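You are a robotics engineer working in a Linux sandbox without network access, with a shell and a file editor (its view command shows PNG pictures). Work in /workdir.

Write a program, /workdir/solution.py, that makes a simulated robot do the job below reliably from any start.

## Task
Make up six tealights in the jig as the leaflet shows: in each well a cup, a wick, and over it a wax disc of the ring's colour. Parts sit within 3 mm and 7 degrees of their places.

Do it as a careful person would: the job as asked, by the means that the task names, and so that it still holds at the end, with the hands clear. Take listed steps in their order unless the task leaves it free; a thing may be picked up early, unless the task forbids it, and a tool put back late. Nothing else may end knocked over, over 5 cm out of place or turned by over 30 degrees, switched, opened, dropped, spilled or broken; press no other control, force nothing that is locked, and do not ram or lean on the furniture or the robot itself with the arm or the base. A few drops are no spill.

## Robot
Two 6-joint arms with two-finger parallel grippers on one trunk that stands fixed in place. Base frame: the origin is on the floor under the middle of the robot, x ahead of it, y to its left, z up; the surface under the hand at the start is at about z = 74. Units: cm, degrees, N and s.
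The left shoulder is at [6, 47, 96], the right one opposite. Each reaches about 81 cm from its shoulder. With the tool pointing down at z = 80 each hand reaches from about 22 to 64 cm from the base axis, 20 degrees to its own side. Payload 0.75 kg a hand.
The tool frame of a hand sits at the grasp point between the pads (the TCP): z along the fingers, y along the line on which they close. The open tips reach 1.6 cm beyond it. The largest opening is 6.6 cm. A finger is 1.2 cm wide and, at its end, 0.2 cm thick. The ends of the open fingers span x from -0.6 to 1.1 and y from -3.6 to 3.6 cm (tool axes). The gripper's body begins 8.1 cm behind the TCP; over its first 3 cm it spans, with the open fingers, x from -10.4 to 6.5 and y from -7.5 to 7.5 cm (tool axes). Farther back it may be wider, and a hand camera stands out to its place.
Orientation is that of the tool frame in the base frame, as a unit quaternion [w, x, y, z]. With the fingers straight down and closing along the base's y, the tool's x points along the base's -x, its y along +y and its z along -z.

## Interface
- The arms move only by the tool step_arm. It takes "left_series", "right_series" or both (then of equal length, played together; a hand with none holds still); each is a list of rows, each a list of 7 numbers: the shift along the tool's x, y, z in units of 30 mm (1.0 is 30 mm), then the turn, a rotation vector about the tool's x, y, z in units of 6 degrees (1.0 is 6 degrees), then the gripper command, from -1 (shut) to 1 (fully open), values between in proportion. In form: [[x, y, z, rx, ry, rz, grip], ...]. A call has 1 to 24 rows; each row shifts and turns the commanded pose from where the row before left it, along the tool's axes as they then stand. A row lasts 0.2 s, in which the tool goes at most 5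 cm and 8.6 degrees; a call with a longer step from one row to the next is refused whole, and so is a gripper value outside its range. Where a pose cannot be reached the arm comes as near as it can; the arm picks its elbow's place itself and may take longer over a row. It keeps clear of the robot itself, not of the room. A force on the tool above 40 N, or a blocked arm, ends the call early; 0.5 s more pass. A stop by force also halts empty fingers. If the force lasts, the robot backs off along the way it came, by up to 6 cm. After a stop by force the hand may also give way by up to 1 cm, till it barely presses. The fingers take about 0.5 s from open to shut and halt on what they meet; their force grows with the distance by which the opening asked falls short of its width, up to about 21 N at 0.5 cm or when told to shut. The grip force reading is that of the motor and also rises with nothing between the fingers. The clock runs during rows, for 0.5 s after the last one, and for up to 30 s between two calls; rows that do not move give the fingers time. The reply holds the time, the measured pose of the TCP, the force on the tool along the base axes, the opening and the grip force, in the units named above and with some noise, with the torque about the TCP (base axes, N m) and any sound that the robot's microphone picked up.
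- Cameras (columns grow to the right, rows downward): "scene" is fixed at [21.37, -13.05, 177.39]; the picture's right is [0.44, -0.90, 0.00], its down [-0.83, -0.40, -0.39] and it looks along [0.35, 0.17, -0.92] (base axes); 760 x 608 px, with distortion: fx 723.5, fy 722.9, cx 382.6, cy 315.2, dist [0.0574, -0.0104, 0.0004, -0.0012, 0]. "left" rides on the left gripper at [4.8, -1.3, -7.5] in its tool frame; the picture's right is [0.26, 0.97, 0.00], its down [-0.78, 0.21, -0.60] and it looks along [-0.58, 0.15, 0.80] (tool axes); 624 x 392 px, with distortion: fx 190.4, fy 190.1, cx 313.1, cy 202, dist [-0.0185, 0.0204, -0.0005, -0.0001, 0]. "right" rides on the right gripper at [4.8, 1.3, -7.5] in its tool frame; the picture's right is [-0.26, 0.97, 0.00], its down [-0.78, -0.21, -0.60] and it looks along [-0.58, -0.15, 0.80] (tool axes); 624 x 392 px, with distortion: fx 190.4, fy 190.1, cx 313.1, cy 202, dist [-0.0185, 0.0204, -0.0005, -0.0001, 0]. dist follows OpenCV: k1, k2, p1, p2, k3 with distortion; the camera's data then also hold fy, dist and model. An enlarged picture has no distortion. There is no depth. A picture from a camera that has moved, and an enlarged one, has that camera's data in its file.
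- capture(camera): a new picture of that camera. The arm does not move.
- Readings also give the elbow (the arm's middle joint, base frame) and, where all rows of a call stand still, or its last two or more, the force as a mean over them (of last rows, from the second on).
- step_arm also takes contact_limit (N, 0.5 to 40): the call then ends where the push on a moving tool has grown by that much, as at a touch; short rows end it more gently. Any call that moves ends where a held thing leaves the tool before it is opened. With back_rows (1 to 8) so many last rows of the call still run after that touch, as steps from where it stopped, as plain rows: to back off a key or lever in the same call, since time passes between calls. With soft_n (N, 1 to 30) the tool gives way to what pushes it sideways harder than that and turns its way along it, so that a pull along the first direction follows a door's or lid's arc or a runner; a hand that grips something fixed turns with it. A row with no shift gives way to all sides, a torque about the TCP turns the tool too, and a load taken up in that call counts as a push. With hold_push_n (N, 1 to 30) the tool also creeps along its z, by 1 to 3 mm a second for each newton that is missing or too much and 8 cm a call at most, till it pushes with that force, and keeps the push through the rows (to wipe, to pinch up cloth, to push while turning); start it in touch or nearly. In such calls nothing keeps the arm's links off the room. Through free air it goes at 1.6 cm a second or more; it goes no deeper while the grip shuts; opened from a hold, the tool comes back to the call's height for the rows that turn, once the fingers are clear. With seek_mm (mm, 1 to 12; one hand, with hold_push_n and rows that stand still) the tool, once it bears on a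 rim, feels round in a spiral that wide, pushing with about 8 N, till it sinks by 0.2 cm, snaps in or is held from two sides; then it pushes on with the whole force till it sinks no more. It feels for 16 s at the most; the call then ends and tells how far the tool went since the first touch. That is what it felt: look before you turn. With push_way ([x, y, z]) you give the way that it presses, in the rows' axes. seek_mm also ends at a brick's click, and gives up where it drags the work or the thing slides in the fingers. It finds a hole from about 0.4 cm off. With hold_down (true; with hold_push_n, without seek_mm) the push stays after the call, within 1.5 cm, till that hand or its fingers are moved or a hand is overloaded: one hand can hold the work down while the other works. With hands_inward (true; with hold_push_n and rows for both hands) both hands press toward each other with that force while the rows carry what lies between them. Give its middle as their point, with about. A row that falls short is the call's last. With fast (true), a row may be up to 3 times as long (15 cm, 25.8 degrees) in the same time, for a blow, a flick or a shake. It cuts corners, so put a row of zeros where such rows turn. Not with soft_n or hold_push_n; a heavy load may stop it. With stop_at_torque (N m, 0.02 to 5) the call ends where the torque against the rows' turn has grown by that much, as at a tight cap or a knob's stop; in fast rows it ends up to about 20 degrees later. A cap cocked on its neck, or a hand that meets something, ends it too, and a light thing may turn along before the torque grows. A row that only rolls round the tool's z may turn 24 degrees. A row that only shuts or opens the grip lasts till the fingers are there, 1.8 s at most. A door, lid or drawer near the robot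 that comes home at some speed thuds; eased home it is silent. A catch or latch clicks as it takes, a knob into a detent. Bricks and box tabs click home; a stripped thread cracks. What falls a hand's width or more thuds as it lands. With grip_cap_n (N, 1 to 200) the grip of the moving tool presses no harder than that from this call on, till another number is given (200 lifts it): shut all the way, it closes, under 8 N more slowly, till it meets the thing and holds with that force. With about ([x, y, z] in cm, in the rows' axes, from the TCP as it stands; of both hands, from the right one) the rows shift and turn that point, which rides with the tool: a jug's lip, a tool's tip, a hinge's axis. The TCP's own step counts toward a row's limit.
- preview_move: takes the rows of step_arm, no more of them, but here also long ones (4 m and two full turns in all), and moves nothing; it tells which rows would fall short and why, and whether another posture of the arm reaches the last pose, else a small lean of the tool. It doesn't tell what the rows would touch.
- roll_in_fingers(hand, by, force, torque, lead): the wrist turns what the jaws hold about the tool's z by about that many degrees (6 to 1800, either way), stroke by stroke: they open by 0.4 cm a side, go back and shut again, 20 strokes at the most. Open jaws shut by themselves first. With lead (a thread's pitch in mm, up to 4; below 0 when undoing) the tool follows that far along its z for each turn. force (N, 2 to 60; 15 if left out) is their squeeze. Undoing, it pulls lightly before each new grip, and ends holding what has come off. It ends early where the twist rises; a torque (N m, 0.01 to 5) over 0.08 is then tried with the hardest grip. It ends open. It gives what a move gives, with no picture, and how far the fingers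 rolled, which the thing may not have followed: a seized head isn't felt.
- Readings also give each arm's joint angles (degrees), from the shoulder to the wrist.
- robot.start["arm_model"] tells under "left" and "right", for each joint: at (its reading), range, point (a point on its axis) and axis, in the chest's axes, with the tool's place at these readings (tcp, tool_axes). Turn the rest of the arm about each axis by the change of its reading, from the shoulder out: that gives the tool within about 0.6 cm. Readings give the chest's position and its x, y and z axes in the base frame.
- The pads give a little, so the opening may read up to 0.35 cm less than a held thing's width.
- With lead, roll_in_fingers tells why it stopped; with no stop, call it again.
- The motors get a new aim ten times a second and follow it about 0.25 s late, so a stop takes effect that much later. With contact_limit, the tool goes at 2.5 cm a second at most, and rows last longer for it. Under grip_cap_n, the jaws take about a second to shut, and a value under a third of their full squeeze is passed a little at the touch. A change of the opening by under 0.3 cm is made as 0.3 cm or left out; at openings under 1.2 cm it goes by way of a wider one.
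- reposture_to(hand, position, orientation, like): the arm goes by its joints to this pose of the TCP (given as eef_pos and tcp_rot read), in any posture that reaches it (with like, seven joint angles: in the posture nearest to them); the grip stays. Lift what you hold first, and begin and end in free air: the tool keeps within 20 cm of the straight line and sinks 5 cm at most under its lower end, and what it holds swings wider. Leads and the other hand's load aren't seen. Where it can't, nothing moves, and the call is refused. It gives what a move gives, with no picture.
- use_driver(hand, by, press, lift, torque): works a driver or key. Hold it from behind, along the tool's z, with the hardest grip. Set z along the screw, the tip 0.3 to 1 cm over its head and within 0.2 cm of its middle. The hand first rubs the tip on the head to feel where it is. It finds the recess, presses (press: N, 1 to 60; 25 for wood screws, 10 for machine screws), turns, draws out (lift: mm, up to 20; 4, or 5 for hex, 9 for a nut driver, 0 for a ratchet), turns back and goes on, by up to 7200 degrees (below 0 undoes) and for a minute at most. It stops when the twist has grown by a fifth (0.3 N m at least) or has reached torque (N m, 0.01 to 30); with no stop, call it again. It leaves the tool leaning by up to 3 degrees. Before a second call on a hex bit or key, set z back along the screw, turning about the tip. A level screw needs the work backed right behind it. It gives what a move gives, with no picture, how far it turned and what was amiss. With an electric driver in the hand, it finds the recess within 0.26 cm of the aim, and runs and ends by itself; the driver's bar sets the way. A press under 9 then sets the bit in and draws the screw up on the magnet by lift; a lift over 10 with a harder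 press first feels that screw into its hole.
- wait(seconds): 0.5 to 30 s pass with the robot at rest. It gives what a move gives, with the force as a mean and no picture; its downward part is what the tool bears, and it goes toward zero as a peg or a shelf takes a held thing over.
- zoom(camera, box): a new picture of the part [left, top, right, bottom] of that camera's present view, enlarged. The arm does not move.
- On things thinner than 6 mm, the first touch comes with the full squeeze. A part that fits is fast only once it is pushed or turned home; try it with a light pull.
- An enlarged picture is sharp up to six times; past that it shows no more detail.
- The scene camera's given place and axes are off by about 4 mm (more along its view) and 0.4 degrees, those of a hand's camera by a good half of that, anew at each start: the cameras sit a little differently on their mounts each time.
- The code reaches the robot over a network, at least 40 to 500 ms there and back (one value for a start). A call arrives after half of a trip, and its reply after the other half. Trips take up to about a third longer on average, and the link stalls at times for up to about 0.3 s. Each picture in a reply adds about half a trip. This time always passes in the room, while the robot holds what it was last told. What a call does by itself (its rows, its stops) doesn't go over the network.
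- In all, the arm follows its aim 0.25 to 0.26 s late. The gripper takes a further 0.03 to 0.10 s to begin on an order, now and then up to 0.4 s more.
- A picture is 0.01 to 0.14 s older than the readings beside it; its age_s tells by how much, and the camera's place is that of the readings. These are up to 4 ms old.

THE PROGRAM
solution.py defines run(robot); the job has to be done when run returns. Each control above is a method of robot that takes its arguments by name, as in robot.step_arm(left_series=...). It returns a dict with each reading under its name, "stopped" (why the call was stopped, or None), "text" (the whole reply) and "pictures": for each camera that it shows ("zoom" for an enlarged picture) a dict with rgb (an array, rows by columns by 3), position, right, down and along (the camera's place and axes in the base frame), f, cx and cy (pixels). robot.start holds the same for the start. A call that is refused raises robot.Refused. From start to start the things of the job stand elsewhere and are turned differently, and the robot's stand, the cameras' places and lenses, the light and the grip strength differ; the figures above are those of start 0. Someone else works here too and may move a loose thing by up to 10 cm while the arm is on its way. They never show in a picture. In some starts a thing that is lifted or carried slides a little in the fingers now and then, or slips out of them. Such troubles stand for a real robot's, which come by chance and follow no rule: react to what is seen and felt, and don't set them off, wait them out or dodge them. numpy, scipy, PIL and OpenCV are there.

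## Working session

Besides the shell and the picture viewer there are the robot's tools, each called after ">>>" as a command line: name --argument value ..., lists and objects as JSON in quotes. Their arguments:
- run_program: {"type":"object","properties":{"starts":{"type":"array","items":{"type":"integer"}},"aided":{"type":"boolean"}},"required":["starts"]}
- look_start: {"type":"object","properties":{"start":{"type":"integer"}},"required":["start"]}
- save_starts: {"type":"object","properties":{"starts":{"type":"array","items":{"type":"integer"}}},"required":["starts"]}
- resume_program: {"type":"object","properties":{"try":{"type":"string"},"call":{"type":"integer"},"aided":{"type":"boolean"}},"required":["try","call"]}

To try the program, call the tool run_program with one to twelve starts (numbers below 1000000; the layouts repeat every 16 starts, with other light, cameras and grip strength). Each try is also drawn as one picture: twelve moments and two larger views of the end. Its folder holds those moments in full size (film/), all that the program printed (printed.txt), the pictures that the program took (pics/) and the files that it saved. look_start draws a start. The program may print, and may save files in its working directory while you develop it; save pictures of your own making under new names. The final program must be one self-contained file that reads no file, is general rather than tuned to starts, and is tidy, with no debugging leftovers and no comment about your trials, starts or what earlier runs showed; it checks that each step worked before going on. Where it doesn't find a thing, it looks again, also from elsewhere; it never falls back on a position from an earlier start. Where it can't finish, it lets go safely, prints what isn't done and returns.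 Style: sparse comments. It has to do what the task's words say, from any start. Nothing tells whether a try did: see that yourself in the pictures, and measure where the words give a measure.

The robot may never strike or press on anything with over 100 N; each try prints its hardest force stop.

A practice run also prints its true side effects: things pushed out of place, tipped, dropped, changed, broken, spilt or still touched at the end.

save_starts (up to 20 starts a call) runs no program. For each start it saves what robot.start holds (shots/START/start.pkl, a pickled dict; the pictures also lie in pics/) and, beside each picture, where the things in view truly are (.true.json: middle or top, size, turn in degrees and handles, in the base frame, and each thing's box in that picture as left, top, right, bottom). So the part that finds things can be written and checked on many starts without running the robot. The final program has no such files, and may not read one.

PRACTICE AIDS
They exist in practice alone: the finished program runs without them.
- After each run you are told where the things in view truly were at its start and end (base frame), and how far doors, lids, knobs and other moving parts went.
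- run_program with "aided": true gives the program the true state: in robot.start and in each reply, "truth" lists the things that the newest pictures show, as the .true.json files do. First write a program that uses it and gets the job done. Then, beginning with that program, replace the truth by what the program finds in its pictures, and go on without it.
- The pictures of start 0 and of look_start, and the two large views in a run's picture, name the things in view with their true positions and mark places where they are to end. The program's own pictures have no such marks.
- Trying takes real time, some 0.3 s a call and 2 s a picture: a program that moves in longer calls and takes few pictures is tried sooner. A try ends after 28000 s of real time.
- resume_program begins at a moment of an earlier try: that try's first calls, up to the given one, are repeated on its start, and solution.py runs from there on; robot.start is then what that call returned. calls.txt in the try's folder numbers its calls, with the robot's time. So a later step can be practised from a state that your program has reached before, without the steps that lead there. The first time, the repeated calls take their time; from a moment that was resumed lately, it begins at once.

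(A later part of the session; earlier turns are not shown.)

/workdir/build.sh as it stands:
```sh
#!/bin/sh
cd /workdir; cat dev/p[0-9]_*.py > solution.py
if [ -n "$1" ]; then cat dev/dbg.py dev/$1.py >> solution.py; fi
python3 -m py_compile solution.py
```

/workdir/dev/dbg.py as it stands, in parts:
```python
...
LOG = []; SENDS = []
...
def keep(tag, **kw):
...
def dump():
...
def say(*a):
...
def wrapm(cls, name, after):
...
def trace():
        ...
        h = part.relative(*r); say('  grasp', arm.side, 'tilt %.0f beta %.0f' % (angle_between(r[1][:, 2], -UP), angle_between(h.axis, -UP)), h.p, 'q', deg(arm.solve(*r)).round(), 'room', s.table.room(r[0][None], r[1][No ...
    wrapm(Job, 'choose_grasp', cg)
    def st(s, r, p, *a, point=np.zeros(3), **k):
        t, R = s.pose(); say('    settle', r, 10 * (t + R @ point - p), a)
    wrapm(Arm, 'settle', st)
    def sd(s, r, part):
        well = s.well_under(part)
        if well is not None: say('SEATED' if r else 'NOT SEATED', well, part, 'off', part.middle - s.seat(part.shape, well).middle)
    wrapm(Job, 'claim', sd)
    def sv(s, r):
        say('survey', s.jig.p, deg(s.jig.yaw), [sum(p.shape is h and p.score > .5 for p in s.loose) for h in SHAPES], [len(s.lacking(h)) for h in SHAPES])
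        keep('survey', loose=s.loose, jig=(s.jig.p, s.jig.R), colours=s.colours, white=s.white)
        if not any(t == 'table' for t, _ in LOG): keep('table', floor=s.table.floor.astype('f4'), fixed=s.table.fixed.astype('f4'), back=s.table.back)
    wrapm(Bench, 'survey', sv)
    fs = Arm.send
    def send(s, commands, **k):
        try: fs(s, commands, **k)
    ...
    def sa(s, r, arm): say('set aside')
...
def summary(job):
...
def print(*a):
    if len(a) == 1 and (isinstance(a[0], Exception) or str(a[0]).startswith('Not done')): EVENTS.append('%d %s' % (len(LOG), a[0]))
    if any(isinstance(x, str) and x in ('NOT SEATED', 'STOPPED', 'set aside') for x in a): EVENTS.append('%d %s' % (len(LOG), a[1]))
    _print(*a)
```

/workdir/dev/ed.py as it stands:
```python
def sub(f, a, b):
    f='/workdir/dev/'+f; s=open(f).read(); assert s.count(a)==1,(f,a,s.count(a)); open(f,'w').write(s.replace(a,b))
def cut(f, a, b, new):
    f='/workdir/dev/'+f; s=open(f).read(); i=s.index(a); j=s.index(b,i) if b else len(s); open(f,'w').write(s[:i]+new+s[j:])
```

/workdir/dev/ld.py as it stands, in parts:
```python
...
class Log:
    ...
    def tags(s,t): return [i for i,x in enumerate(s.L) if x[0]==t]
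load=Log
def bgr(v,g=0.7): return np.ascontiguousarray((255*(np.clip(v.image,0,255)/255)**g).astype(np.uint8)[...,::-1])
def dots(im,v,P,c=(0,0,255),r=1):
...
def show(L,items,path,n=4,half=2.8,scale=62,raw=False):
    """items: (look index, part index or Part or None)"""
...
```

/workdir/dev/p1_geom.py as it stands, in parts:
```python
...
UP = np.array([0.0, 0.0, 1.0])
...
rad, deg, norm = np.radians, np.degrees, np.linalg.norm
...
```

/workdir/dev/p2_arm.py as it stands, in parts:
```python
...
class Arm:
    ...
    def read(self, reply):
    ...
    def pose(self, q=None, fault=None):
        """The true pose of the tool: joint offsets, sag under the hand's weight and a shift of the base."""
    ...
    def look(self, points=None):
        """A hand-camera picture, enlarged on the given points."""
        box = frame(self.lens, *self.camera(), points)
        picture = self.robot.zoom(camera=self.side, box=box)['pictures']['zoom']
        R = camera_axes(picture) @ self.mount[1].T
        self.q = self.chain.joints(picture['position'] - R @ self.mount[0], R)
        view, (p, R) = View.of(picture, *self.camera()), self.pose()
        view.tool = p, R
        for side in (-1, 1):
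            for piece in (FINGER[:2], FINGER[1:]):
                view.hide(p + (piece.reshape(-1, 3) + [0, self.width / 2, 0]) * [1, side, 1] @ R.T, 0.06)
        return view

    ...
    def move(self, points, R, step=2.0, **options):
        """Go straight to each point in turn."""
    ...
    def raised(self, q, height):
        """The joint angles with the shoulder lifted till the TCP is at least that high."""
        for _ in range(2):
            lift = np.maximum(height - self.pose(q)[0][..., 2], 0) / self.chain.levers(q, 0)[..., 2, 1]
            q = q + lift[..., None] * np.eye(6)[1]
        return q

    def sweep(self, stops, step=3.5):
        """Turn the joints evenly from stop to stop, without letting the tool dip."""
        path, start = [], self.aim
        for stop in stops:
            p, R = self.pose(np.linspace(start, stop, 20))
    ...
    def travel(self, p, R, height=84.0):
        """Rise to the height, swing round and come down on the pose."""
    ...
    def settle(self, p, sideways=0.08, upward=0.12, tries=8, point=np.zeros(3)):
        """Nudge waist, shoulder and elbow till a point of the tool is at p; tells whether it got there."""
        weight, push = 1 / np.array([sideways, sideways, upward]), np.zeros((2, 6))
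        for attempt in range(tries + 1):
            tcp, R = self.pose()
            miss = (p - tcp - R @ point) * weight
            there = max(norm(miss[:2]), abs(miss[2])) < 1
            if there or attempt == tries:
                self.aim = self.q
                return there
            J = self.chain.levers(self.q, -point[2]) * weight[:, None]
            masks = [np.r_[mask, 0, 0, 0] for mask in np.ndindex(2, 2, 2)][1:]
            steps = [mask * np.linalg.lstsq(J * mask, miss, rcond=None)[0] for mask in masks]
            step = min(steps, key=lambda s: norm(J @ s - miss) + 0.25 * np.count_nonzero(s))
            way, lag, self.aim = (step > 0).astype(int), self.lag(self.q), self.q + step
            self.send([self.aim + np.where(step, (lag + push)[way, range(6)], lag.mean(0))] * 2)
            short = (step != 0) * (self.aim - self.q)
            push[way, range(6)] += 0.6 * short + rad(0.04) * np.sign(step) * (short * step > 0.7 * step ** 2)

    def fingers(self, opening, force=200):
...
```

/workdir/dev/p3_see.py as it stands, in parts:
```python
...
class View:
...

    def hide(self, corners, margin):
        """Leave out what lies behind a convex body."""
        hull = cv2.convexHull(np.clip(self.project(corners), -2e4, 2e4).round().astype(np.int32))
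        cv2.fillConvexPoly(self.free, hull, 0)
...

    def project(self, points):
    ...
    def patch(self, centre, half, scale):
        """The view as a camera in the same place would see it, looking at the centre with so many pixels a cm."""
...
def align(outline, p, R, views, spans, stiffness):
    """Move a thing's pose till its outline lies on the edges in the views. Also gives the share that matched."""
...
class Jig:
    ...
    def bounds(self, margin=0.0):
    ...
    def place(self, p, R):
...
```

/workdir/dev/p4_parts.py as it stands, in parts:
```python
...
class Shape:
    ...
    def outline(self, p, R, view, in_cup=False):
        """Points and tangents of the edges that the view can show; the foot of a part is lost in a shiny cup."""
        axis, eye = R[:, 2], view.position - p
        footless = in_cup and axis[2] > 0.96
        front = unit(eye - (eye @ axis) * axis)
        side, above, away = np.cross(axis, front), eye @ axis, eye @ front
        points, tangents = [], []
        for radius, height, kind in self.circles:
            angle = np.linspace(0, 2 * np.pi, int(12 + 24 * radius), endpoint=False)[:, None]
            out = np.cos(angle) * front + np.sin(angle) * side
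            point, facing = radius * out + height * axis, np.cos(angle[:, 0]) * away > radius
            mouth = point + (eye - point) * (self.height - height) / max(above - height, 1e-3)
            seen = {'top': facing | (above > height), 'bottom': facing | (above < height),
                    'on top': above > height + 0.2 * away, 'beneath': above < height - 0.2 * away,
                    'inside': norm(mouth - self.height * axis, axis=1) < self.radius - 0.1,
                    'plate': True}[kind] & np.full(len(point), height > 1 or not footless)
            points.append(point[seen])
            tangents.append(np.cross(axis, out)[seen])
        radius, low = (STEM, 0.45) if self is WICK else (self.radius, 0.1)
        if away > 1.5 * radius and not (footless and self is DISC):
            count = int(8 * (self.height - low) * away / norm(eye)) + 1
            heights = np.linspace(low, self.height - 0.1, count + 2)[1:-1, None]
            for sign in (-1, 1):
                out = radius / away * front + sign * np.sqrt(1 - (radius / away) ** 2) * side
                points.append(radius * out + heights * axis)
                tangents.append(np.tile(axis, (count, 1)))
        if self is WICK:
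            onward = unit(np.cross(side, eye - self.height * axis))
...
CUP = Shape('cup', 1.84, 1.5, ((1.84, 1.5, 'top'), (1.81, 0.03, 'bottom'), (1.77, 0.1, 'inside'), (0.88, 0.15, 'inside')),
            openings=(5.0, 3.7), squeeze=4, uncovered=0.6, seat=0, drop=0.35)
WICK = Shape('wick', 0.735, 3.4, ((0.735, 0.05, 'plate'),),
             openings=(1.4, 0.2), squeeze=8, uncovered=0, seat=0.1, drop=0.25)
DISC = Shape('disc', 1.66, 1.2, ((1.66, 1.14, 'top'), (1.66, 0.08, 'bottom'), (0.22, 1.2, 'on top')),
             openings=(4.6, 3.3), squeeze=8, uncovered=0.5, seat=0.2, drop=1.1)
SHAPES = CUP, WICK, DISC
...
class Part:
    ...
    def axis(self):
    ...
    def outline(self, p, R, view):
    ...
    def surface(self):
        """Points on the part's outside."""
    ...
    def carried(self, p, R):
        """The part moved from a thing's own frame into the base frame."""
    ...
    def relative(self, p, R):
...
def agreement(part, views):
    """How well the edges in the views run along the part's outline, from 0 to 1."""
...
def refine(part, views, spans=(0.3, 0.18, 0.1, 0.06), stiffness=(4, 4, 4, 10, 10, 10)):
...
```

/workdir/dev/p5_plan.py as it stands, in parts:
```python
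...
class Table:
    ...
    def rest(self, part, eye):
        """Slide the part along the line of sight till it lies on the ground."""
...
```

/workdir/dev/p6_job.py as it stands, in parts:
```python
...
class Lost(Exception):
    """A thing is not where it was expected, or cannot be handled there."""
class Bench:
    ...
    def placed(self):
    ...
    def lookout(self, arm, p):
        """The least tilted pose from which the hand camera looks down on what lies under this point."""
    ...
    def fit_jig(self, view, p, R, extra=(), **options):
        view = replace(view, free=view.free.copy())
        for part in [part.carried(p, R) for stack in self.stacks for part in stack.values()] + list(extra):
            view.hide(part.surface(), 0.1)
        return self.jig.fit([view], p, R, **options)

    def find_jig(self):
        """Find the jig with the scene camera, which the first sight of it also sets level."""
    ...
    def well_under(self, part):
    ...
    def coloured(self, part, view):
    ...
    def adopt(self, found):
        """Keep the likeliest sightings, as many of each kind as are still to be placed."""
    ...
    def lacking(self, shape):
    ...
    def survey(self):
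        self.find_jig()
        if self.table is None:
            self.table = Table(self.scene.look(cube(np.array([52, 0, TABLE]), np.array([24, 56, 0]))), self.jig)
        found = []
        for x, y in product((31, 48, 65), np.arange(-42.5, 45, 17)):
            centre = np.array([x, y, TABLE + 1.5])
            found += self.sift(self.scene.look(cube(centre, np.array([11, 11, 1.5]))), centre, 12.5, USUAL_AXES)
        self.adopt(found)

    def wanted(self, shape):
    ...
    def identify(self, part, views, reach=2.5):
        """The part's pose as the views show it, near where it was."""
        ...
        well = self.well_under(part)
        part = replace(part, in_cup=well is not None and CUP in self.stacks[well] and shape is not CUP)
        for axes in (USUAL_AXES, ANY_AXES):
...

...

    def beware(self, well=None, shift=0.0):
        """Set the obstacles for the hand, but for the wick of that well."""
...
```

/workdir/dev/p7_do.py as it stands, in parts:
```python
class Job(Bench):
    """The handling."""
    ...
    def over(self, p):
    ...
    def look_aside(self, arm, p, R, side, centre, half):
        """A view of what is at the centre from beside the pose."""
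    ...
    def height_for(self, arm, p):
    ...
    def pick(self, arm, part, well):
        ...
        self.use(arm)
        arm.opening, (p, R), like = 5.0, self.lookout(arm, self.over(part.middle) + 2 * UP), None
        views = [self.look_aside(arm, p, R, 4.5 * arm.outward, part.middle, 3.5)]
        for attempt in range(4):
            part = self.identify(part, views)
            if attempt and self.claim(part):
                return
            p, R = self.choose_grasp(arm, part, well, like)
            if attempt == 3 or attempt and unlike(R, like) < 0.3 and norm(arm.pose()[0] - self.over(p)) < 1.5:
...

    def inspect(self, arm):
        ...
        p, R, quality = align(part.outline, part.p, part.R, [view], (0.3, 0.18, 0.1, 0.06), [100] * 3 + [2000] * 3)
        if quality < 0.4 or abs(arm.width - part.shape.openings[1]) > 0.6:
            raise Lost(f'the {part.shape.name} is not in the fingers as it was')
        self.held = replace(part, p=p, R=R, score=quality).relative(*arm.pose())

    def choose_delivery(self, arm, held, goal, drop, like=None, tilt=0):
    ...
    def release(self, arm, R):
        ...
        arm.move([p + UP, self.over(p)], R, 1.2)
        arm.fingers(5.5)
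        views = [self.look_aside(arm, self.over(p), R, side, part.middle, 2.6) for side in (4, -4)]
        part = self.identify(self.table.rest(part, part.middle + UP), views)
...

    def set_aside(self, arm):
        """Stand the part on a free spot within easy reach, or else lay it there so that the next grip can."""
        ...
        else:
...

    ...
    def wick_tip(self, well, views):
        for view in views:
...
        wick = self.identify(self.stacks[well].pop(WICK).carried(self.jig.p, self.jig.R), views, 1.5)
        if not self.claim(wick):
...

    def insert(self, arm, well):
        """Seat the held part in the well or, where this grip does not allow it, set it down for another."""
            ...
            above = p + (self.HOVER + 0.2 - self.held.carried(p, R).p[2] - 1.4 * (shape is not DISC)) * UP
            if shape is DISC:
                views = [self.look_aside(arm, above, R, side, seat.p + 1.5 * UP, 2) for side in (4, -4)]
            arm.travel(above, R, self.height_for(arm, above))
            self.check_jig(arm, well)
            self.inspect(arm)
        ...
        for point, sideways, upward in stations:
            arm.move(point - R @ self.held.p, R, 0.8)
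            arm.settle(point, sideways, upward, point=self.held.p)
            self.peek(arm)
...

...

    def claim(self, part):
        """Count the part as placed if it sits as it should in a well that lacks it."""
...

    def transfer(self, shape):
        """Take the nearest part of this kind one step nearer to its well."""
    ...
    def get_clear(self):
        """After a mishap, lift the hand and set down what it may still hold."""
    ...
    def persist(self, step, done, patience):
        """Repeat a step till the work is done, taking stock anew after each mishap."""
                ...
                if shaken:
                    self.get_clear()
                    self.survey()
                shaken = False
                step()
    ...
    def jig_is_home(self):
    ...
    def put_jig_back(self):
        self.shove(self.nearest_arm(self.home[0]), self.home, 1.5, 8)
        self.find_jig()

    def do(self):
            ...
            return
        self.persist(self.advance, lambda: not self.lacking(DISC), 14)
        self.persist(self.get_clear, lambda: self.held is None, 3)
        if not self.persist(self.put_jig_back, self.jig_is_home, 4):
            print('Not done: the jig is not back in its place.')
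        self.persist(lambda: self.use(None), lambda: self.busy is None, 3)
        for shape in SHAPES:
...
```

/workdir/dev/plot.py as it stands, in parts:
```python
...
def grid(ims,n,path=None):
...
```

View /tmp/o.png

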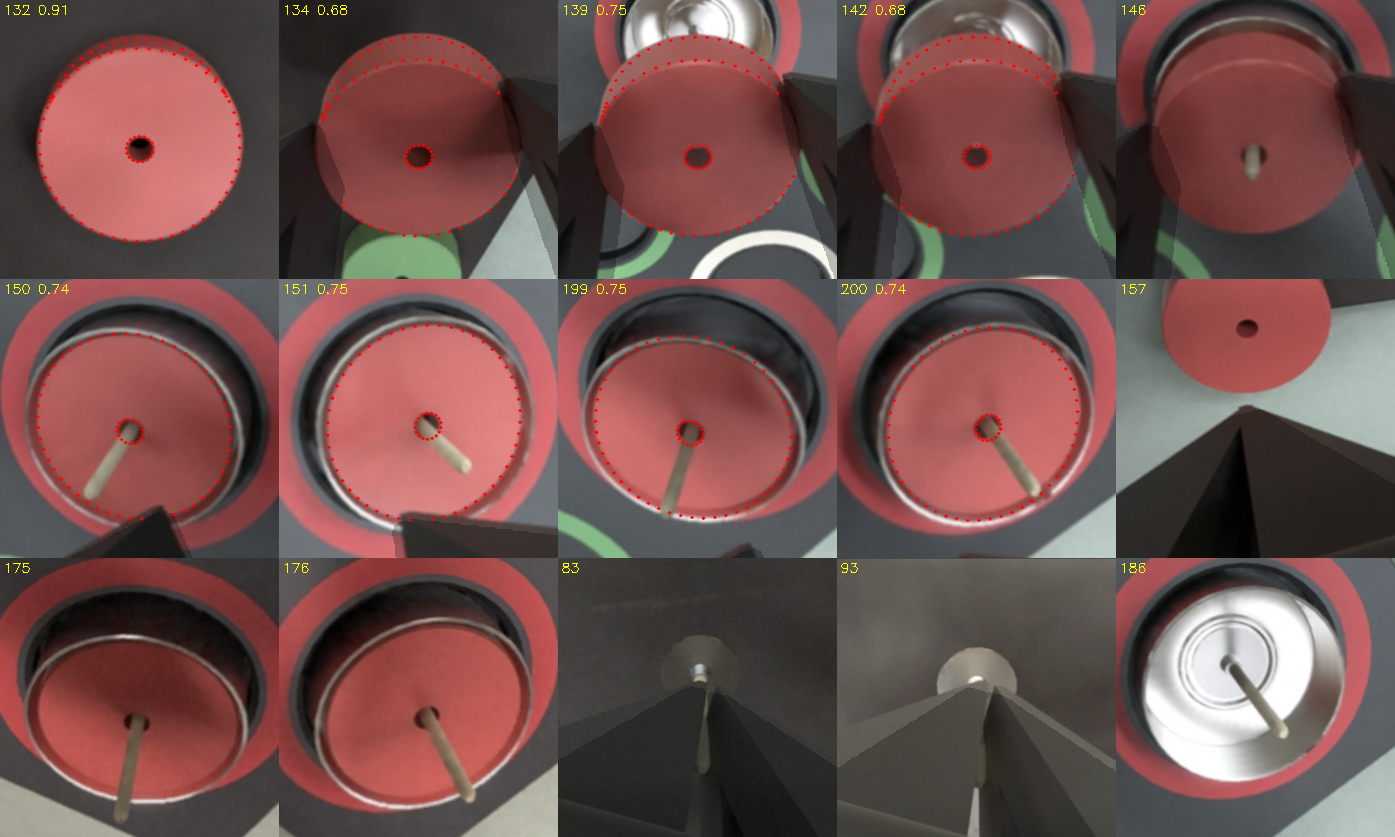

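```bash
cd /workdir && cat > /tmp/a.py <<'EOF'
exec(open('/workdir/dev/ld.py').read())
for run,rng in (('023_start1',(144,150)),('023_start1',(167,168))):
    L=load(run); S=L[L.tags('sends')[0]]['s']; prev=None
    for n,side,k,aim,cmd,q,lag,F in S:
        if rng[0]<=n<=rng[1] and prev is not None:
            print(n,k,'want',deg(aim-prev)[:3],'lead',deg(cmd-aim)[:3],'got',deg(q-prev)[:5],'F',np.array(F))
        prev=q
    print(deg(lag))
EOF
python3 /tmp/a.py
```

```text
144 7 want [-0.06 -1.71 -1.4 ] lead [ 0.12  0.3  -0.12] got [-0.01 -1.68 -1.42  0.13 -3.42] F [1.3 2.3 4.6]
146 5 want [-0.06 -0.77 -0.25] lead [-0.18  0.29 -0.12] got [-0.14 -0.67 -0.44  0.12 -1.17] F [1.3 1.  3.3]
148 5 want [ 0.07 -1.1  -0.32] lead [ 0.12  0.26 -0.12] got [ 0.09 -0.99 -0.6   0.07 -1.49] F [ 0.9 -1.3  3.5]
148 2 want [-0.03 -0.07  0.2 ] lead [-0.18  0.23  0.68] got [-0.19 -0.1  -0.11  0.07 -0.11] F [ -5.6 -10.6   1.5]
148 2 want [0.13 0.07 0.22] lead [0.12 2.9  0.91] got [ 0.2   0.05  0.77 -0.04  0.31] F [ 0.8  2.8 -4.8]
148 2 want [-0.05 -0.11 -0.3 ] lead [-0.09  0.25 -0.05] got [ 0.07 -0.   -0.76 -0.15 -0.29] F [1.7 2.  3.2]
148 2 want [-0.06  0.    0.23] lead [-0.2   1.57  0.58] got [-0.03  0.03  0.31  0.    0.34] F [-3.6 -7.3 -2.4]
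148 2 want [-0.03 -0.16  0.2 ] lead [-0.21  0.15  0.53] got [-0.02 -0.26  0.08 -0.18 -0.22] F [-3.  -7.3  0.9]
148 2 want [ 0.06  0.2  -0.07] lead [0.09 2.92 0.23] got [ 0.06  0.01  0.07 -0.    0.08] F [ 4.5  7.9 -5.6]
150 4 want [-0.1  -0.3  -0.18] lead [-0.18  0.24 -0.05] got [-0.25 -0.43 -0.26  0.31 -0.44] F [ -6.4 -10.6   3.7]
150 2 want [0.13 0.07 0.18] lead [0.12 2.9  0.68] got [ 0.22 -0.03  0.75 -0.14  0.52] F [ 2.7  3.  -3.4]
150 2 want [-0.04 -0.11 -0.14] lead [-0.18  0.24 -0.05] got [ 0.01 -0.28 -0.13 -0.1  -0.1 ] F [-2.9 -3.2  3.3]
150 2 want [0.   0.16 0.  ] lead [-0.03  3.02  0.32] got [-0.01  0.04  0.55  0.    0.59] F [-1.  -2.4 -6. ]
150 2 want [ 0.   -0.08 -0.14] lead [-0.03  0.34 -0.05] got [-0.01 -0.07 -0.13  0.07 -0.11] F [0.6 0.5 2.1]
[[-0.22 -0.45  0.    0.01 -0.08 -0.21]
 [ 0.09  1.35  0.87  0.11  0.25  0.2 ]]
167 7 want [ 0.02 -2.35 -0.01] lead [0.12 0.39 0.15] got [ 0.06 -2.13 -0.48 -0.02 -2.5 ] F [0.3 0.3 2.3]
167 2 want [-0.02 -0.08  0.13] lead [-0.16  0.33  0.56] got [-0.12 -0.12  0.12  0.05  0.26] F [-3.6 -4.3  3.1]
167 2 want [ 0.09 -0.05  0.22] lead [0.12 0.35 0.57] got [-0.03  0.   -0.04  0.16 -0.1 ] F [-3.8 -7.7  2.2]
167 2 want [0.08 0.   0.17] lead [0.23 1.68 0.77] got [ 0.17 -0.01  0.07  0.31 -0.06] F [-0.3 -0.1 -2.1]
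167 2 want [-0.17  0.    0.08] lead [-0.1   1.68  0.83] got [-0.17 -0.    0.09  0.24  0.03] F [ 0.   1.2 -2. ]
167 2 want [-0.05  0.    0.  ] lead [-0.09  1.68  0.36] got [ 0.03 -0.02  0.1  -0.16  0.14] F [ 0.5  2.7 -1.4]
167 2 want [-0.04  0.    0.  ] lead [-0.18  1.69  0.36] got [-0.09  0.09 -0.13  0.11 -0.19] F [-1.7 -1.7 -1.6]
[[-0.22 -0.45  0.    0.01 -0.08 -0.21]
 [ 0.09  1.35  0.87  0.11  0.25  0.2 ]]
```

```bash
cd /workdir && python3 - <<'EOF'
exec(open('/workdir/dev/ed.py').read())
sub('p2_arm.py','"""Nudge waist, shoulder and elbow till a point of the tool is at p; tells whether it got there."""','"""Nudge the joints till a point of the tool is at p. The shoulder sticks badly on its way up."""')
sub('p2_arm.py',"masks = [np.r_[mask, 0, 0, 0] for mask in np.ndindex(2, 2, 2)][1:]","masks = [np.r_[mask, 0] for mask in np.ndindex(2, 2, 2, 2, 2) if 0 < sum(mask) < 4]")
sub('p2_arm.py',"step = min(steps, key=lambda s: norm(J @ s - miss) + 0.25 * np.count_nonzero(s))","step = min(steps, key=lambda s: norm(J @ s - miss) + 0.25 * np.count_nonzero(s) + 1.5 * (s[1] > 0)\n                       + 0.5 * deg(norm(s)))")
sub('p4_parts.py',"""        footless = in_cup and axis[2] > 0.96
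""","""        sunk = in_cup and axis[2] > 0.96
""")
sub('p4_parts.py',"np.full(len(point), height > 1 or not footless)","np.full(len(point), kind == 'on top' or not sunk)")
sub('p4_parts.py',"not (footless and self is DISC)","not (sunk and self is DISC)")
sub('p4_parts.py',"Points and tangents of the edges that the view can show; the foot of a part is lost in a shiny cup.","Points and tangents of the edges that the view can show; a shiny cup swallows all but stem and hole.")
sub('p4_parts.py',"int(12 + 24 * radius)","int(16 + 22 * radius)")
sub('p6_job.py',"CUP in self.stacks[well] and shape is not CUP)","CUP in self.stacks[well] and shape is WICK)")
sub('p6_job.py',"        self.adopt(found)\n","        self.adopt(found + [part for part in self.loose if self.well_under(part) is not None])\n")
sub('p6_job.py',"    def beware(self, well",'''    def claim(self, part, views):
        """Count the part as placed if the views show it seated in the well under it."""
        shape, well = part.shape, self.well_under(part)
        if well is None or len(self.stacks[well]) != SHAPES.index(shape) or part.colour not in ('', self.colours[well]):
            return False
        seat = replace(self.seat(shape, well), in_cup=shape is not CUP, colour=part.colour)
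        fit = refine(seat, views, (0.2, 0.12, 0.08, 0.06), (4, 4, 4) + (1e5 if shape is DISC else 10,) * 3)
        self.fit = fit
        offset = fit.middle - seat.middle
        if fit.score < 0.4 or fit.tilt > 5 or norm(offset[:2]) > 0.22 or abs(offset[2]) > 0.2:
            return False
        self.stacks[well][shape] = fit.relative(self.jig.p, self.jig.R)
        return True

    def audit(self):
        """Strike out the tealights that the scene camera does not show."""
        self.find_jig()
        view = self.scene.look(self.jig.bounds(1))
        for stack, colour in zip(self.stacks, self.colours):
            if DISC in stack and self.coloured(stack[DISC].carried(self.jig.p, self.jig.R), view).colour != colour:
                del stack[DISC]

    def beware(self, well''')
sub('p7_do.py','''        arm.opening, (p, R), like = 5.0, self.lookout(arm, self.over(part.middle) + 2 * UP), None
''','''        arm.opening, (p, R), like = 5.0, self.lookout(arm, self.over(part.middle) + 2 * UP), None
        if self.well_under(part) is not None:
            part = self.examine(arm, part, p, R)
            if part is None:
                return
''')
sub('p7_do.py',"""            if attempt and self.claim(part):
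                return
""","")
sub('p7_do.py',"""        if quality < 0.4 or abs(arm.width - part.shape.openings[1]) > 0.6:
            raise Lost(f'the {part.shape.name} is not in the fingers as it was')
        self.held = replace(part, p=p, R=R, score=quality).relative(*arm.pose())
""","""        part = replace(part, p=p, R=R, score=quality)
        if max(quality, agreement(part, [view])) < 0.4 or abs(arm.width - part.shape.openings[1]) > 0.6:
            raise Lost(f'the {part.shape.name} is not in the fingers as it was')
        self.held = part.relative(*arm.pose())
""")
cut('p7_do.py',"        arm.fingers(5.5)\n","    def set_aside(",'''        part = self.examine(arm, self.table.rest(part, part.middle + UP), self.over(p), R)
        if part:
            self.loose.append(part)

    def examine(self, arm, part, p, R, patient=True):
        """Look at a part from both sides; gives it as it lies, or nothing if it is now counted as placed."""
        arm.opening, well = 5.5, self.well_under(part)
        views = [self.look_aside(arm, p, R, side, part.middle, 2.6) for side in (4, -4)]
        if self.claim(part, views):
            return None
        part = self.identify(part, views)
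        if patient and part.shape is DISC and well is not None and WICK in self.stacks[well]:
            offset = part.middle - self.seat(DISC, well).middle
            if norm(offset[:2]) < 0.45 and offset[2] < 1.4 and part.tilt < 20:
                self.tamp(arm, well)
                return self.examine(arm, part, p, R, False)
        return part

    def tamp(self, arm, well):
        """Press a disc home with a fingertip on each side of its wick."""
        p, R = self.lookout(arm, self.seat(DISC, well).p + (DISC.height + 1.6) * UP)
        p = p + 1.6 * (-UP - R[:, 2])
        arm.opening = 1.6
        arm.travel(self.over(p), R, self.HOVER)
        arm.settle(self.over(p), 0.1, 0.3)
        arm.move([p + UP, p - 0.5 * UP], R, 0.6, learn=False)
        arm.move(self.over(p), R, 1.2, learn=False)

''')
cut('p7_do.py',"        wick = self.identify(self.stacks[well].pop","    def insert(",'''        wick = self.stacks[well].pop(WICK).carried(self.jig.p, self.jig.R)
        if not self.claim(wick, views):
            self.loose.append(wick)
            raise Lost('the wick no longer stands in its place')
        wick = self.stacks[well][WICK].carried(self.jig.p, self.jig.R)
        return wick.p + WICK.height * wick.axis

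''')
sub('p7_do.py',"            arm.move(point - R @ self.held.p, R, 0.8)\n","            R = arm.pose()[1]\n            arm.move(point - R @ self.held.p, R, 0.8)\n")
sub('p7_do.py',"            arm.travel(above, R, self.height_for(arm, above))\n","            arm.travel(above, R, self.height_for(arm, above))\n")
cut('p7_do.py',"    def claim(","    def transfer(","")
sub('p7_do.py',"""                    self.get_clear()
                    self.survey()
""","""                    self.get_clear()
                    self.find_jig() if len(self.loose + self.placed) == 18 else self.survey()
""")
sub('p7_do.py',"""        self.persist(self.advance, lambda: not self.lacking(DISC), 14)
        self.persist(self.get_clear, lambda: self.held is None, 3)
        if not self.persist(self.put_jig_back, self.jig_is_home, 4):
            print('Not done: the jig is not back in its place.')
""","""        for _ in range(2):
            finished = self.persist(self.advance, lambda: not self.lacking(DISC), 14)
            self.persist(self.get_clear, lambda: self.held is None, 3)
            self.persist(self.put_jig_back, self.jig_is_home, 4)
            if not finished or not self.lacking(DISC):
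                break
        if not self.jig_is_home():
            print('Not done: the jig is not back in its place.')
""")
sub('p7_do.py',"self.home, 1.5, 8)\n        self.find_jig()\n","self.home, 1.5, 8)\n        self.audit()\n")
cut('dbg.py',"    def sd(","    wrapm(Job, 'claim'",'''    def sd(s, r, part, views):
        well = s.well_under(part)
        if well is not None and hasattr(s, 'fit'):
            say('SEATED' if r else 'NOT SEATED', well, s.fit, 'off', s.fit.middle - s.seat(part.shape, well).middle); keep('claim', part=s.fit, ok=r)
''')
sub('dbg.py',"[sum(p.shape is h and p.score > .5 for p in s.loose) for h in SHAPES]","[int(sum(p.shape is h and p.score > .5 for p in s.loose)) for h in SHAPES]")
sub('dbg.py',"    def sa(","    wrapm(Job, 'tamp', lambda *a: say('set aside', 'TAMP'))\n    def sa(")
sub('dbg.py',"EVENTS.append('%d %s' % (len(LOG), a[1]))","EVENTS.append('%d %s' % (len(LOG), ' '.join(map(str, a[1:3]))[:50]))")
EOF
cat > /tmp/a.py <<'EOF'
exec(open('/workdir/dev/ld.py').read())
A,C=load('023_start4'),load('023_start1')
for L,ii,c in ((A,(150,151),(34.44,-3.76,75.75)),(A,(199,200),(27.1,1.95,75.75)),(C,(175,176),(36.32,7.5,75.75)),(C,(152,153),(30.36,.33,75.75))):
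    vs=[L[i]['v'] for i in ii]
    for dz in (0,-0.3,-0.6):
        g=Part(DISC,np.array(c)+[0,0,dz],np.eye(3),in_cup=True)
        f=refine(g,vs,(0.2,0.12,0.08,0.06),(4,4,4,1e5,1e5,1e5)); print(dz,f,f.p-g.p)
EOF
python3 /tmp/a.py; cat > dev/e14.py <<'EOF'
def run(robot):
  try:
    job=Job(robot); trace()
    job.do()
    keep('end',v=job.scene.look(job.jig.bounds(1)))
    summary(job)
  finally: dump()
EOF
./build.sh e14
```

```text
0 <disc [34.4  -3.8  75.74] t0@-119 s0.35> [-0.04 -0.04 -0.01]
-0.3 <disc [34.4  -3.8  75.74] t0@-109 s0.35> [-0.04 -0.04  0.29]
-0.6 <disc [34.38 -3.57 75.11] t0@85 s0.22> [-0.06  0.19 -0.04]
0 <disc [27.13  1.94 75.73] t0@-92 s0.48> [ 0.03 -0.01 -0.02]
-0.3 <disc [27.13  1.94 75.72] t0@-84 s0.48> [ 0.03 -0.01  0.27]
-0.6 <disc [27.19  1.86 75.16] t0@-41 s0.12> [ 0.09 -0.09  0.01]
0 <disc [36.34  7.55 75.77] t0@-21 s0.37> [0.02 0.05 0.02]
-0.3 <disc [36.36  7.45 75.54] t0@-60 s-0.14> [ 0.04 -0.05  0.09]
-0.6 <disc [36.41  7.5  75.28] t0@4 s0.02> [ 0.09 -0.    0.13]
0 <disc [30.37  0.4  75.64] t0@51 s0.38> [ 0.01  0.07 -0.11]
-0.3 <disc [30.37  0.4  75.64] t0@31 s0.38> [0.01 0.07 0.19]
-0.6 <disc [30.33  0.37 75.02] t0@121 s-0.13> [-0.03  0.04 -0.13]
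```

```bash
cd /workdir && cat > /tmp/a.py <<'EOF'
exec(open('/workdir/dev/ld.py').read())
A,C=load('023_start4'),load('023_start1')
ims=[]
for L,ii,c in ((A,(150,151),(34.44,-3.78,75.75)),(A,(199,200),(27.1,1.92,75.75)),(C,(175,176),(36.32,7.54,75.75)),(C,(152,153),(30.36,.35,75.75))):
    vs=[L[i]['v'] for i in ii]
    for v in vs: v.hide(np.array(c)+np.linspace(1.25,3.3,5)[:,None]*UP,0.13)
    for dz in (0,-0.3,-0.6,-0.9):
        g=Part(DISC,np.array(c)+[0,0,dz],np.eye(3),in_cup=True)
        p,R,q=align(g.outline,g.p,g.R,vs,(0.2,0.12,0.08,0.06),(4,4,4,1e5,1e5,1e5)); f=replace(g,p=p,R=R); print(dz,'q%.2f a%.2f'%(q,agreement(f,vs)),f.p-g.p)
        if dz==0:
            for v in vs:
                pv=v.patch(f.p+1.2*UP,1,100); im=bgr(pv); im[pv.free==0]//=2; ims.append(dots(im,pv,f.outline(f.p,f.R,pv)[0],(0,255,0)))
grid(ims,8,'/tmp/o.png')
EOF
python3 /tmp/a.py
```

```text
0 q0.93 a0.59 [-0.04 -0.02 -0.01]
-0.3 q0.93 a0.58 [-0.04 -0.02  0.28]
-0.6 q0.41 a0.32 [-0.06  0.21 -0.04]
-0.9 q0.12 a0.04 [-0.02 -0.12  0.06]
0 q0.98 a0.59 [ 0.03  0.02 -0.03]
-0.3 q0.98 a0.58 [0.03 0.02 0.27]
-0.6 q0.17 a0.14 [ 0.1  -0.06 -0.01]
-0.9 q0.16 a0.14 [0.14 0.06 0.14]
0 q0.83 a0.51 [0.02 0.01 0.01]
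-0.3 q0.78 a0.51 [0.02 0.01 0.29]
-0.6 q0.12 a0.02 [ 0.09 -0.04  0.12]
-0.9 q0.04 a0.07 [0.02 0.06 0.04]
0 q0.80 a0.55 [ 0.01  0.06 -0.11]
-0.3 q0.80 a0.56 [0.01 0.06 0.18]
-0.6 q0.44 a0.13 [-0.01  0.19  0.08]
-0.9 q0.14 a0.06 [ 0.09 -0.08 -0.01]
```

View /tmp/o.png

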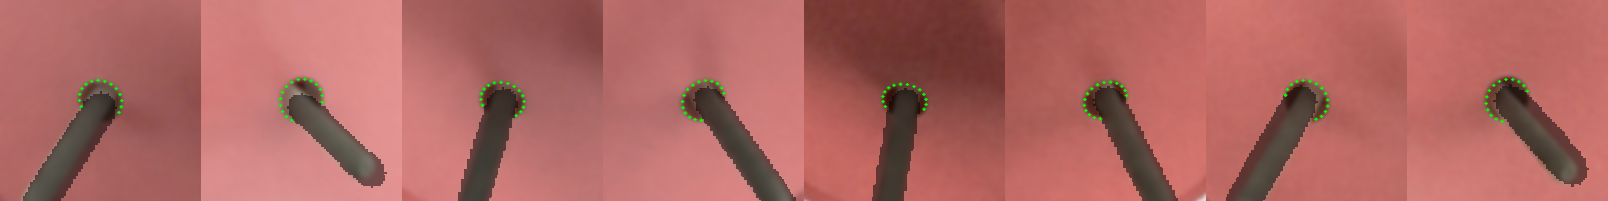

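```bash
cd /workdir && python3 - <<'EOF'
exec(open('/workdir/dev/ed.py').read())
sub('p3_see.py','''    def hide(self, corners, margin):
        """Leave out what lies behind a convex body."""
        hull = cv2.convexHull(np.clip(self.project(corners), -2e4, 2e4).round().astype(np.int32))
        cv2.fillConvexPoly(self.free, hull, 0)
        cv2.polylines(self.free, [hull], True, 0, int(2 * margin * self.f / norm(corners.mean(0) - self.position)) + 3)
''','''    def without(self, corners, margin):
        """The view but for what lies behind a convex body."""
        hull = cv2.convexHull(np.clip(self.project(corners), -2e4, 2e4).round().astype(np.int32))
        border = int(2 * margin * self.f / norm(corners.mean(0) - self.position)) + 3
        free = cv2.fillConvexPoly(self.free.copy(), hull, 0)
        return replace(self, free=cv2.polylines(free, [hull], True, 0, border))
''')
sub('p2_arm.py',"view.hide(p +","view = view.without(p +")
sub('p6_job.py',"        view = replace(view, free=view.free.copy())\n","")
sub('p6_job.py',"view.hide(part.surface(), 0.1)","view = view.without(part.surface(), 0.1)")
sub('p7_do.py',"        for view in views:\n            view.hide(self.held.carried(*view.tool).surface(), 0.1)\n","        views = [view.without(self.held.carried(*view.tool).surface(), 0.1) for view in views]\n")
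sub('p6_job.py',"        fit = refine(seat, views, (0.2","""        if shape is DISC:
            stem = self.stacks[well][WICK].carried(self.jig.p, self.jig.R).p + np.outer([1.35, WICK.height], UP)
            views = [view.without(stem, 0.13) for view in views]
        fit = refine(seat, views, (0.2""")
EOF
grep -n "hide" dev/p*.py; ./build.sh e14
```

```text
(no output)
```

>>> run_program --starts '[4,0,3]'

```text
start 4: the program ran to its end; ended at 1449 s after 843 calls; force stops 0; side effects: tl cup1 broken; tl cup1 is still touched; picture: runs/024_start4/film.png
truly, at the start (base frame, cm): tealight jig middle [46.2, -2.8, 75.1], turned -2.0 degrees; tealight cup middle [48.0, 40.9, 75.4], turned 144.0 degrees; wick middle [68.6, 37.9, 75.7], turned 162.0 degrees; cream wax disc middle [54.7, -23.2, 75.5], turned -88.0 degrees; tealight cup middle [47.3, 29.0, 75.6], turned 90.0 degrees; wick middle [62.8, 16.6, 75.7], turned 167.0 degrees; red wax disc middle [46.2, -17.4, 75.5], turned -167.0 degrees; tealight cup middle [47.3, 22.0, 75.6], turned 90.0 degrees; wick middle [59.3, 34.1, 76.6], turned 164.0 degrees; green wax disc middle [58.7, -30.1, 75.5], turned 114.0 degrees; tealight cup middle [64.2, 34.3, 75.6], turned 73.0 degrees; wick middle [62.5, -25.5, 76.6], turned -175.0 degrees; red wax disc middle [67.3, -32.3, 75.5], turned -131.0 degrees; tealight cup middle [60.0, 28.1, 75.6], turned -16.0 degrees; wick middle [48.8, -29.6, 76.6], turned -155.0 degrees; green wax disc middle [52.6, -14.8, 75.5], turned 112.0 degrees
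truly, at the end (base frame, cm): tealight jig middle [46.5, -2.7, 75.1], turned -4.0 degrees; tealight cup middle [40.1, 1.1, 76.3], turned 11.0 degrees; wick middle [68.6, 37.9, 75.7], turned 162.0 degrees; cream wax disc middle [54.7, -23.2, 75.5], turned -88.0 degrees; tealight cup middle [13.1, 28.1, 84.0], turned 56.0 degrees; wick middle [62.8, 16.6, 75.7], turned 167.0 degrees; red wax disc middle [46.2, -17.4, 75.5], turned -167.0 degrees; tealight cup middle [46.7, 0.6, 76.3], turned 52.0 degrees; wick middle [59.3, 34.1, 76.6], turned 164.0 degrees; green wax disc middle [58.7, -30.1, 75.5], turned 114.0 degrees; tealight cup middle [46.2, -5.9, 76.3], turned 16.0 degrees; wick middle [62.5, -25.5, 76.6], turned -175.0 degrees; red wax disc middle [67.3, -32.3, 75.5], turned -131.0 degrees; tealight cup middle [53.2, 0.1, 76.3], turned -57.0 degrees; wick middle [48.8, -29.6, 76.6], turned -155.0 degrees; green wax disc middle [52.6, -14.8, 75.5], turned 112.0 degrees
                                                                                                                                                                                                                                                                                                                                                                                                                                                                                                                                                                                                                                                                                                                                                                                                                                                                                                                                                                                                                                                                                                                                                                                                                                                                                                                                                                                                                                                            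                                                                                                                                                                                                                                                                                                                                                                                                                                                                                      
t 1448 placed 5 events: 70 the cup is not in the fingers as it was; 73 set aside; 84 the cup is not in the fingers as it was; 108 no cup there; 180 NOT SEATED 4; 187 the cup is not in the fingers as it was; 211 NOT SEATED 4; 220 the cup is not in the fingers as it was; 242 no cup there; 270 no cup there; 296 no cup there; 322 no cup there; 348 no cup there; 374 no cup there; 399 no cup there; 425 no cup there; 453 no cup there; 479 no cup there; 507 no cup there; 553 no cup there; 559 Not done: 1 of the wells lack their cup.; 559 Not done: 6 of the wells lack their wick.; 559 Not done: 6 of the wells lack their disc.

start 0: the program ran to its end; ended at 2158 s after 1312 calls; force stops 1, the hardest at 40 N; side effects: none; picture: runs/024_start0/film.png
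truly, at the start (base frame, cm): tealight jig middle [51.5, 10.4, 75.1], turned 149.0 degrees; tealight cup middle [49.9, 42.9, 75.6], turned -16.0 degrees; wick middle [51.6, 28.5, 76.6], turned 142.0 degrees; cream wax disc middle [65.7, -9.0, 75.5], turned -43.0 degrees; tealight cup middle [68.1, 40.0, 75.4], turned 56.0 degrees; wick middle [59.3, 34.8, 76.6], turned -136.0 degrees; red wax disc middle [68.5, -26.6, 75.2], turned -125.0 degrees; tealight cup middle [47.3, 27.0, 75.6], turned 90.0 degrees; wick middle [62.1, 30.3, 76.6], turned 153.0 degrees; green wax disc middle [53.2, -26.4, 75.5], turned 153.0 degrees; tealight cup middle [56.3, 46.0, 75.3], turned -52.0 degrees; wick middle [59.0, -12.1, 76.6], turned 144.0 degrees; red wax disc middle [60.4, -27.0, 75.5], turned 160.0 degrees; tealight cup middle [67.9, 28.3, 75.5], turned 71.0 degrees; wick middle [56.5, -9.0, 76.6], turned -58.0 degrees; green wax disc middle [51.9, -7.9, 75.5], turned 34.0 degrees
truly, at the end (base frame, cm): tealight jig middle [50.8, 9.9, 75.1], turned 157.0 degrees; tealight cup middle [46.0, 15.5, 76.3], turned -51.0 degrees; wick middle [45.9, 15.4, 77.4], turned 91.0 degrees; cream wax disc middle [65.5, -9.1, 75.5], turned -43.0 degrees; tealight cup middle [58.1, 10.3, 76.3], turned 119.0 degrees; wick middle [43.4, 9.4, 77.4], turned -163.0 degrees; red wax disc middle [33.1, 21.0, 74.6], turned -8.0 degrees; tealight cup middle [43.4, 9.5, 76.3], turned 68.0 degrees; wick middle [52.0, 12.2, 77.5], turned 100.0 degrees; green wax disc middle [49.4, 6.8, 76.3], turned -164.0 degrees; tealight cup middle [52.1, 12.9, 76.3], turned -144.0 degrees; wick middle [58.1, 10.2, 77.4], turned 177.0 degrees; red wax disc middle [55.5, 4.2, 76.3], turned -146.0 degrees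; tealight cup middle [55.6, 4.3, 76.3], turned 124.0 degrees; wick middle [49.4, 6.8, 77.4], turned 6.0 degrees; green wax disc middle [46.0, 15.5, 76.3], turned 83.0 degrees
                                                                                                                                                                                                                                                                                                                                                                                                                                                                                                                                                                                                                                                                                                                                                                                                                                                                                                                                                                                                                                                                                                                                                                                                                                                                                                                                                                                                                                                                                                                                                                                                                                                                                                                                         
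t 2157 placed 15 events: 30 STOPPED stopped in row 15 (left hand): the force o; 45 the jig does not slide into place; 131 set aside; 148 the cup is not in the fingers as it was; 151 set aside; 218 the wick is not in the fingers as it was; 221 set aside; 240 the wick is not in the fingers as it was; 243 set aside; 250 the wick is not in the fingers as it was; 253 set aside; 336 set aside; 350 NOT SEATED 3; 354 NOT SEATED 3; 367 NOT SEATED 3; 368 the wick no longer stands in its place; 371 set aside; 375 NOT SEATED 3; 378 no wick there; 400 no wick there; 423 no room to grip the wick; 449 the wick is not in the fingers as it was; 451 no wick there; 476 no room to grip the wick; 502 the wick is not in the fingers as it was; 504 no wick there; 530 the wick is not in the fingers as it was; 532 no wick there; 558 the wi

start 3: the program ran to its end; ended at 2843 s after 1568 calls; force stops 2, the hardest at 56 N; side effects: none; picture: runs/024_start3/film.png
truly, at the start (base frame, cm): tealight jig middle [56.7, -4.0, 75.1], turned 180.0 degrees; tealight cup middle [45.8, 30.9, 75.6], turned -90.0 degrees; wick middle [65.8, 37.2, 74.4], turned -148.0 degrees; cream wax disc middle [58.2, -20.0, 75.5], turned 164.0 degrees; tealight cup middle [41.5, 12.0, 75.3], turned -83.0 degrees; wick middle [66.8, 10.8, 74.4], turned -146.0 degrees; red wax disc middle [49.0, -21.1, 75.5], turned -92.0 degrees; tealight cup middle [62.0, 12.4, 75.4], turned 71.0 degrees; wick middle [60.1, 34.2, 76.6], turned 172.0 degrees; green wax disc middle [55.5, -31.1, 75.5], turned -100.0 degrees; tealight cup middle [55.7, 32.2, 75.6], turned 10.0 degrees; wick middle [59.7, -28.6, 76.6], turned 174.0 degrees; red wax disc middle [63.1, -34.2, 75.5], turned -113.0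 degrees; tealight cup middle [66.7, 28.0, 75.6], turned 53.0 degrees; wick middle [66.1, -39.1, 76.6], turned 109.0 degrees; green wax disc middle [66.9, -17.3, 75.3], turned 14.0 degrees
truly, at the end (base frame, cm): tealight jig middle [56.2, -4.6, 75.1], turned 178.0 degrees; tealight cup middle [49.6, -1.1, 76.3], turned -130.0 degrees; wick middle [56.2, -1.3, 77.4], turned -76.0 degrees; cream wax disc middle [58.2, -20.0, 75.5], turned 164.0 degrees; tealight cup middle [56.2, -1.3, 76.3], turned -77.0 degrees; wick middle [62.8, -1.7, 77.4], turned -132.0 degrees; red wax disc middle [34.6, -16.5, 74.6], turned -104.0 degrees; tealight cup middle [62.7, -8.0, 76.6], turned -5.0 degrees; wick middle [49.6, -1.1, 77.4], turned 119.0 degrees; green wax disc middle [55.9, -7.9, 77.2], turned -91.0 degrees; tealight cup middle [49.4, -7.6, 76.3], turned -38.0 degrees; wick middle [49.4, -7.5, 77.4], turned -145.0 degrees; red wax disc middle [63.1, -34.2, 75.5], turned -113.0 degrees; tealight cup middle [55.9, -7.8, 76.3], turned 43.0 degrees; wick middle [55.9, -7.8, 77.4], turned 158.0 degrees; green wax disc middle [66.9, -17.3, 75.3], turned 14.0 degrees
                                                                                                                                                                                                                                                                                                                                                                                                                                                                                                                                                                                                                                                                                                                                                                                                                                                                                                                                                                                                                                                                                                                                                                                                                                                            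                                                                                                                                                                                                                                                                                                                                                                                                                                                                             
t 2842 placed 12 events: 44 the hand camera does not find the jig; 99 the cup is not in the fingers as it was; 149 the cup is not in the fingers as it was; 152 set aside; 159 the cup is not in the fingers as it was; 162 set aside; 181 the cup is not in the fingers as it was; 184 set aside; 195 set aside; 204 set aside; 216 STOPPED stopped in row 16 (left hand): the force o; 216 stopped in row 16 (left hand): the force on the tool passed its limit at 44 N (the readings are from after the stop); the commanded pose is now the measured one; 280 the wick is not in the fingers as it was; 282 no wick there; 312 set aside; 317 the wick is not in the fingers as it was; 320 set aside; 353 the wick is not in the fingers as it was; 355 no wick there; 377 no wick there; 399 no wick there; 429 set aside; 437 STOPPED stopped in
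```

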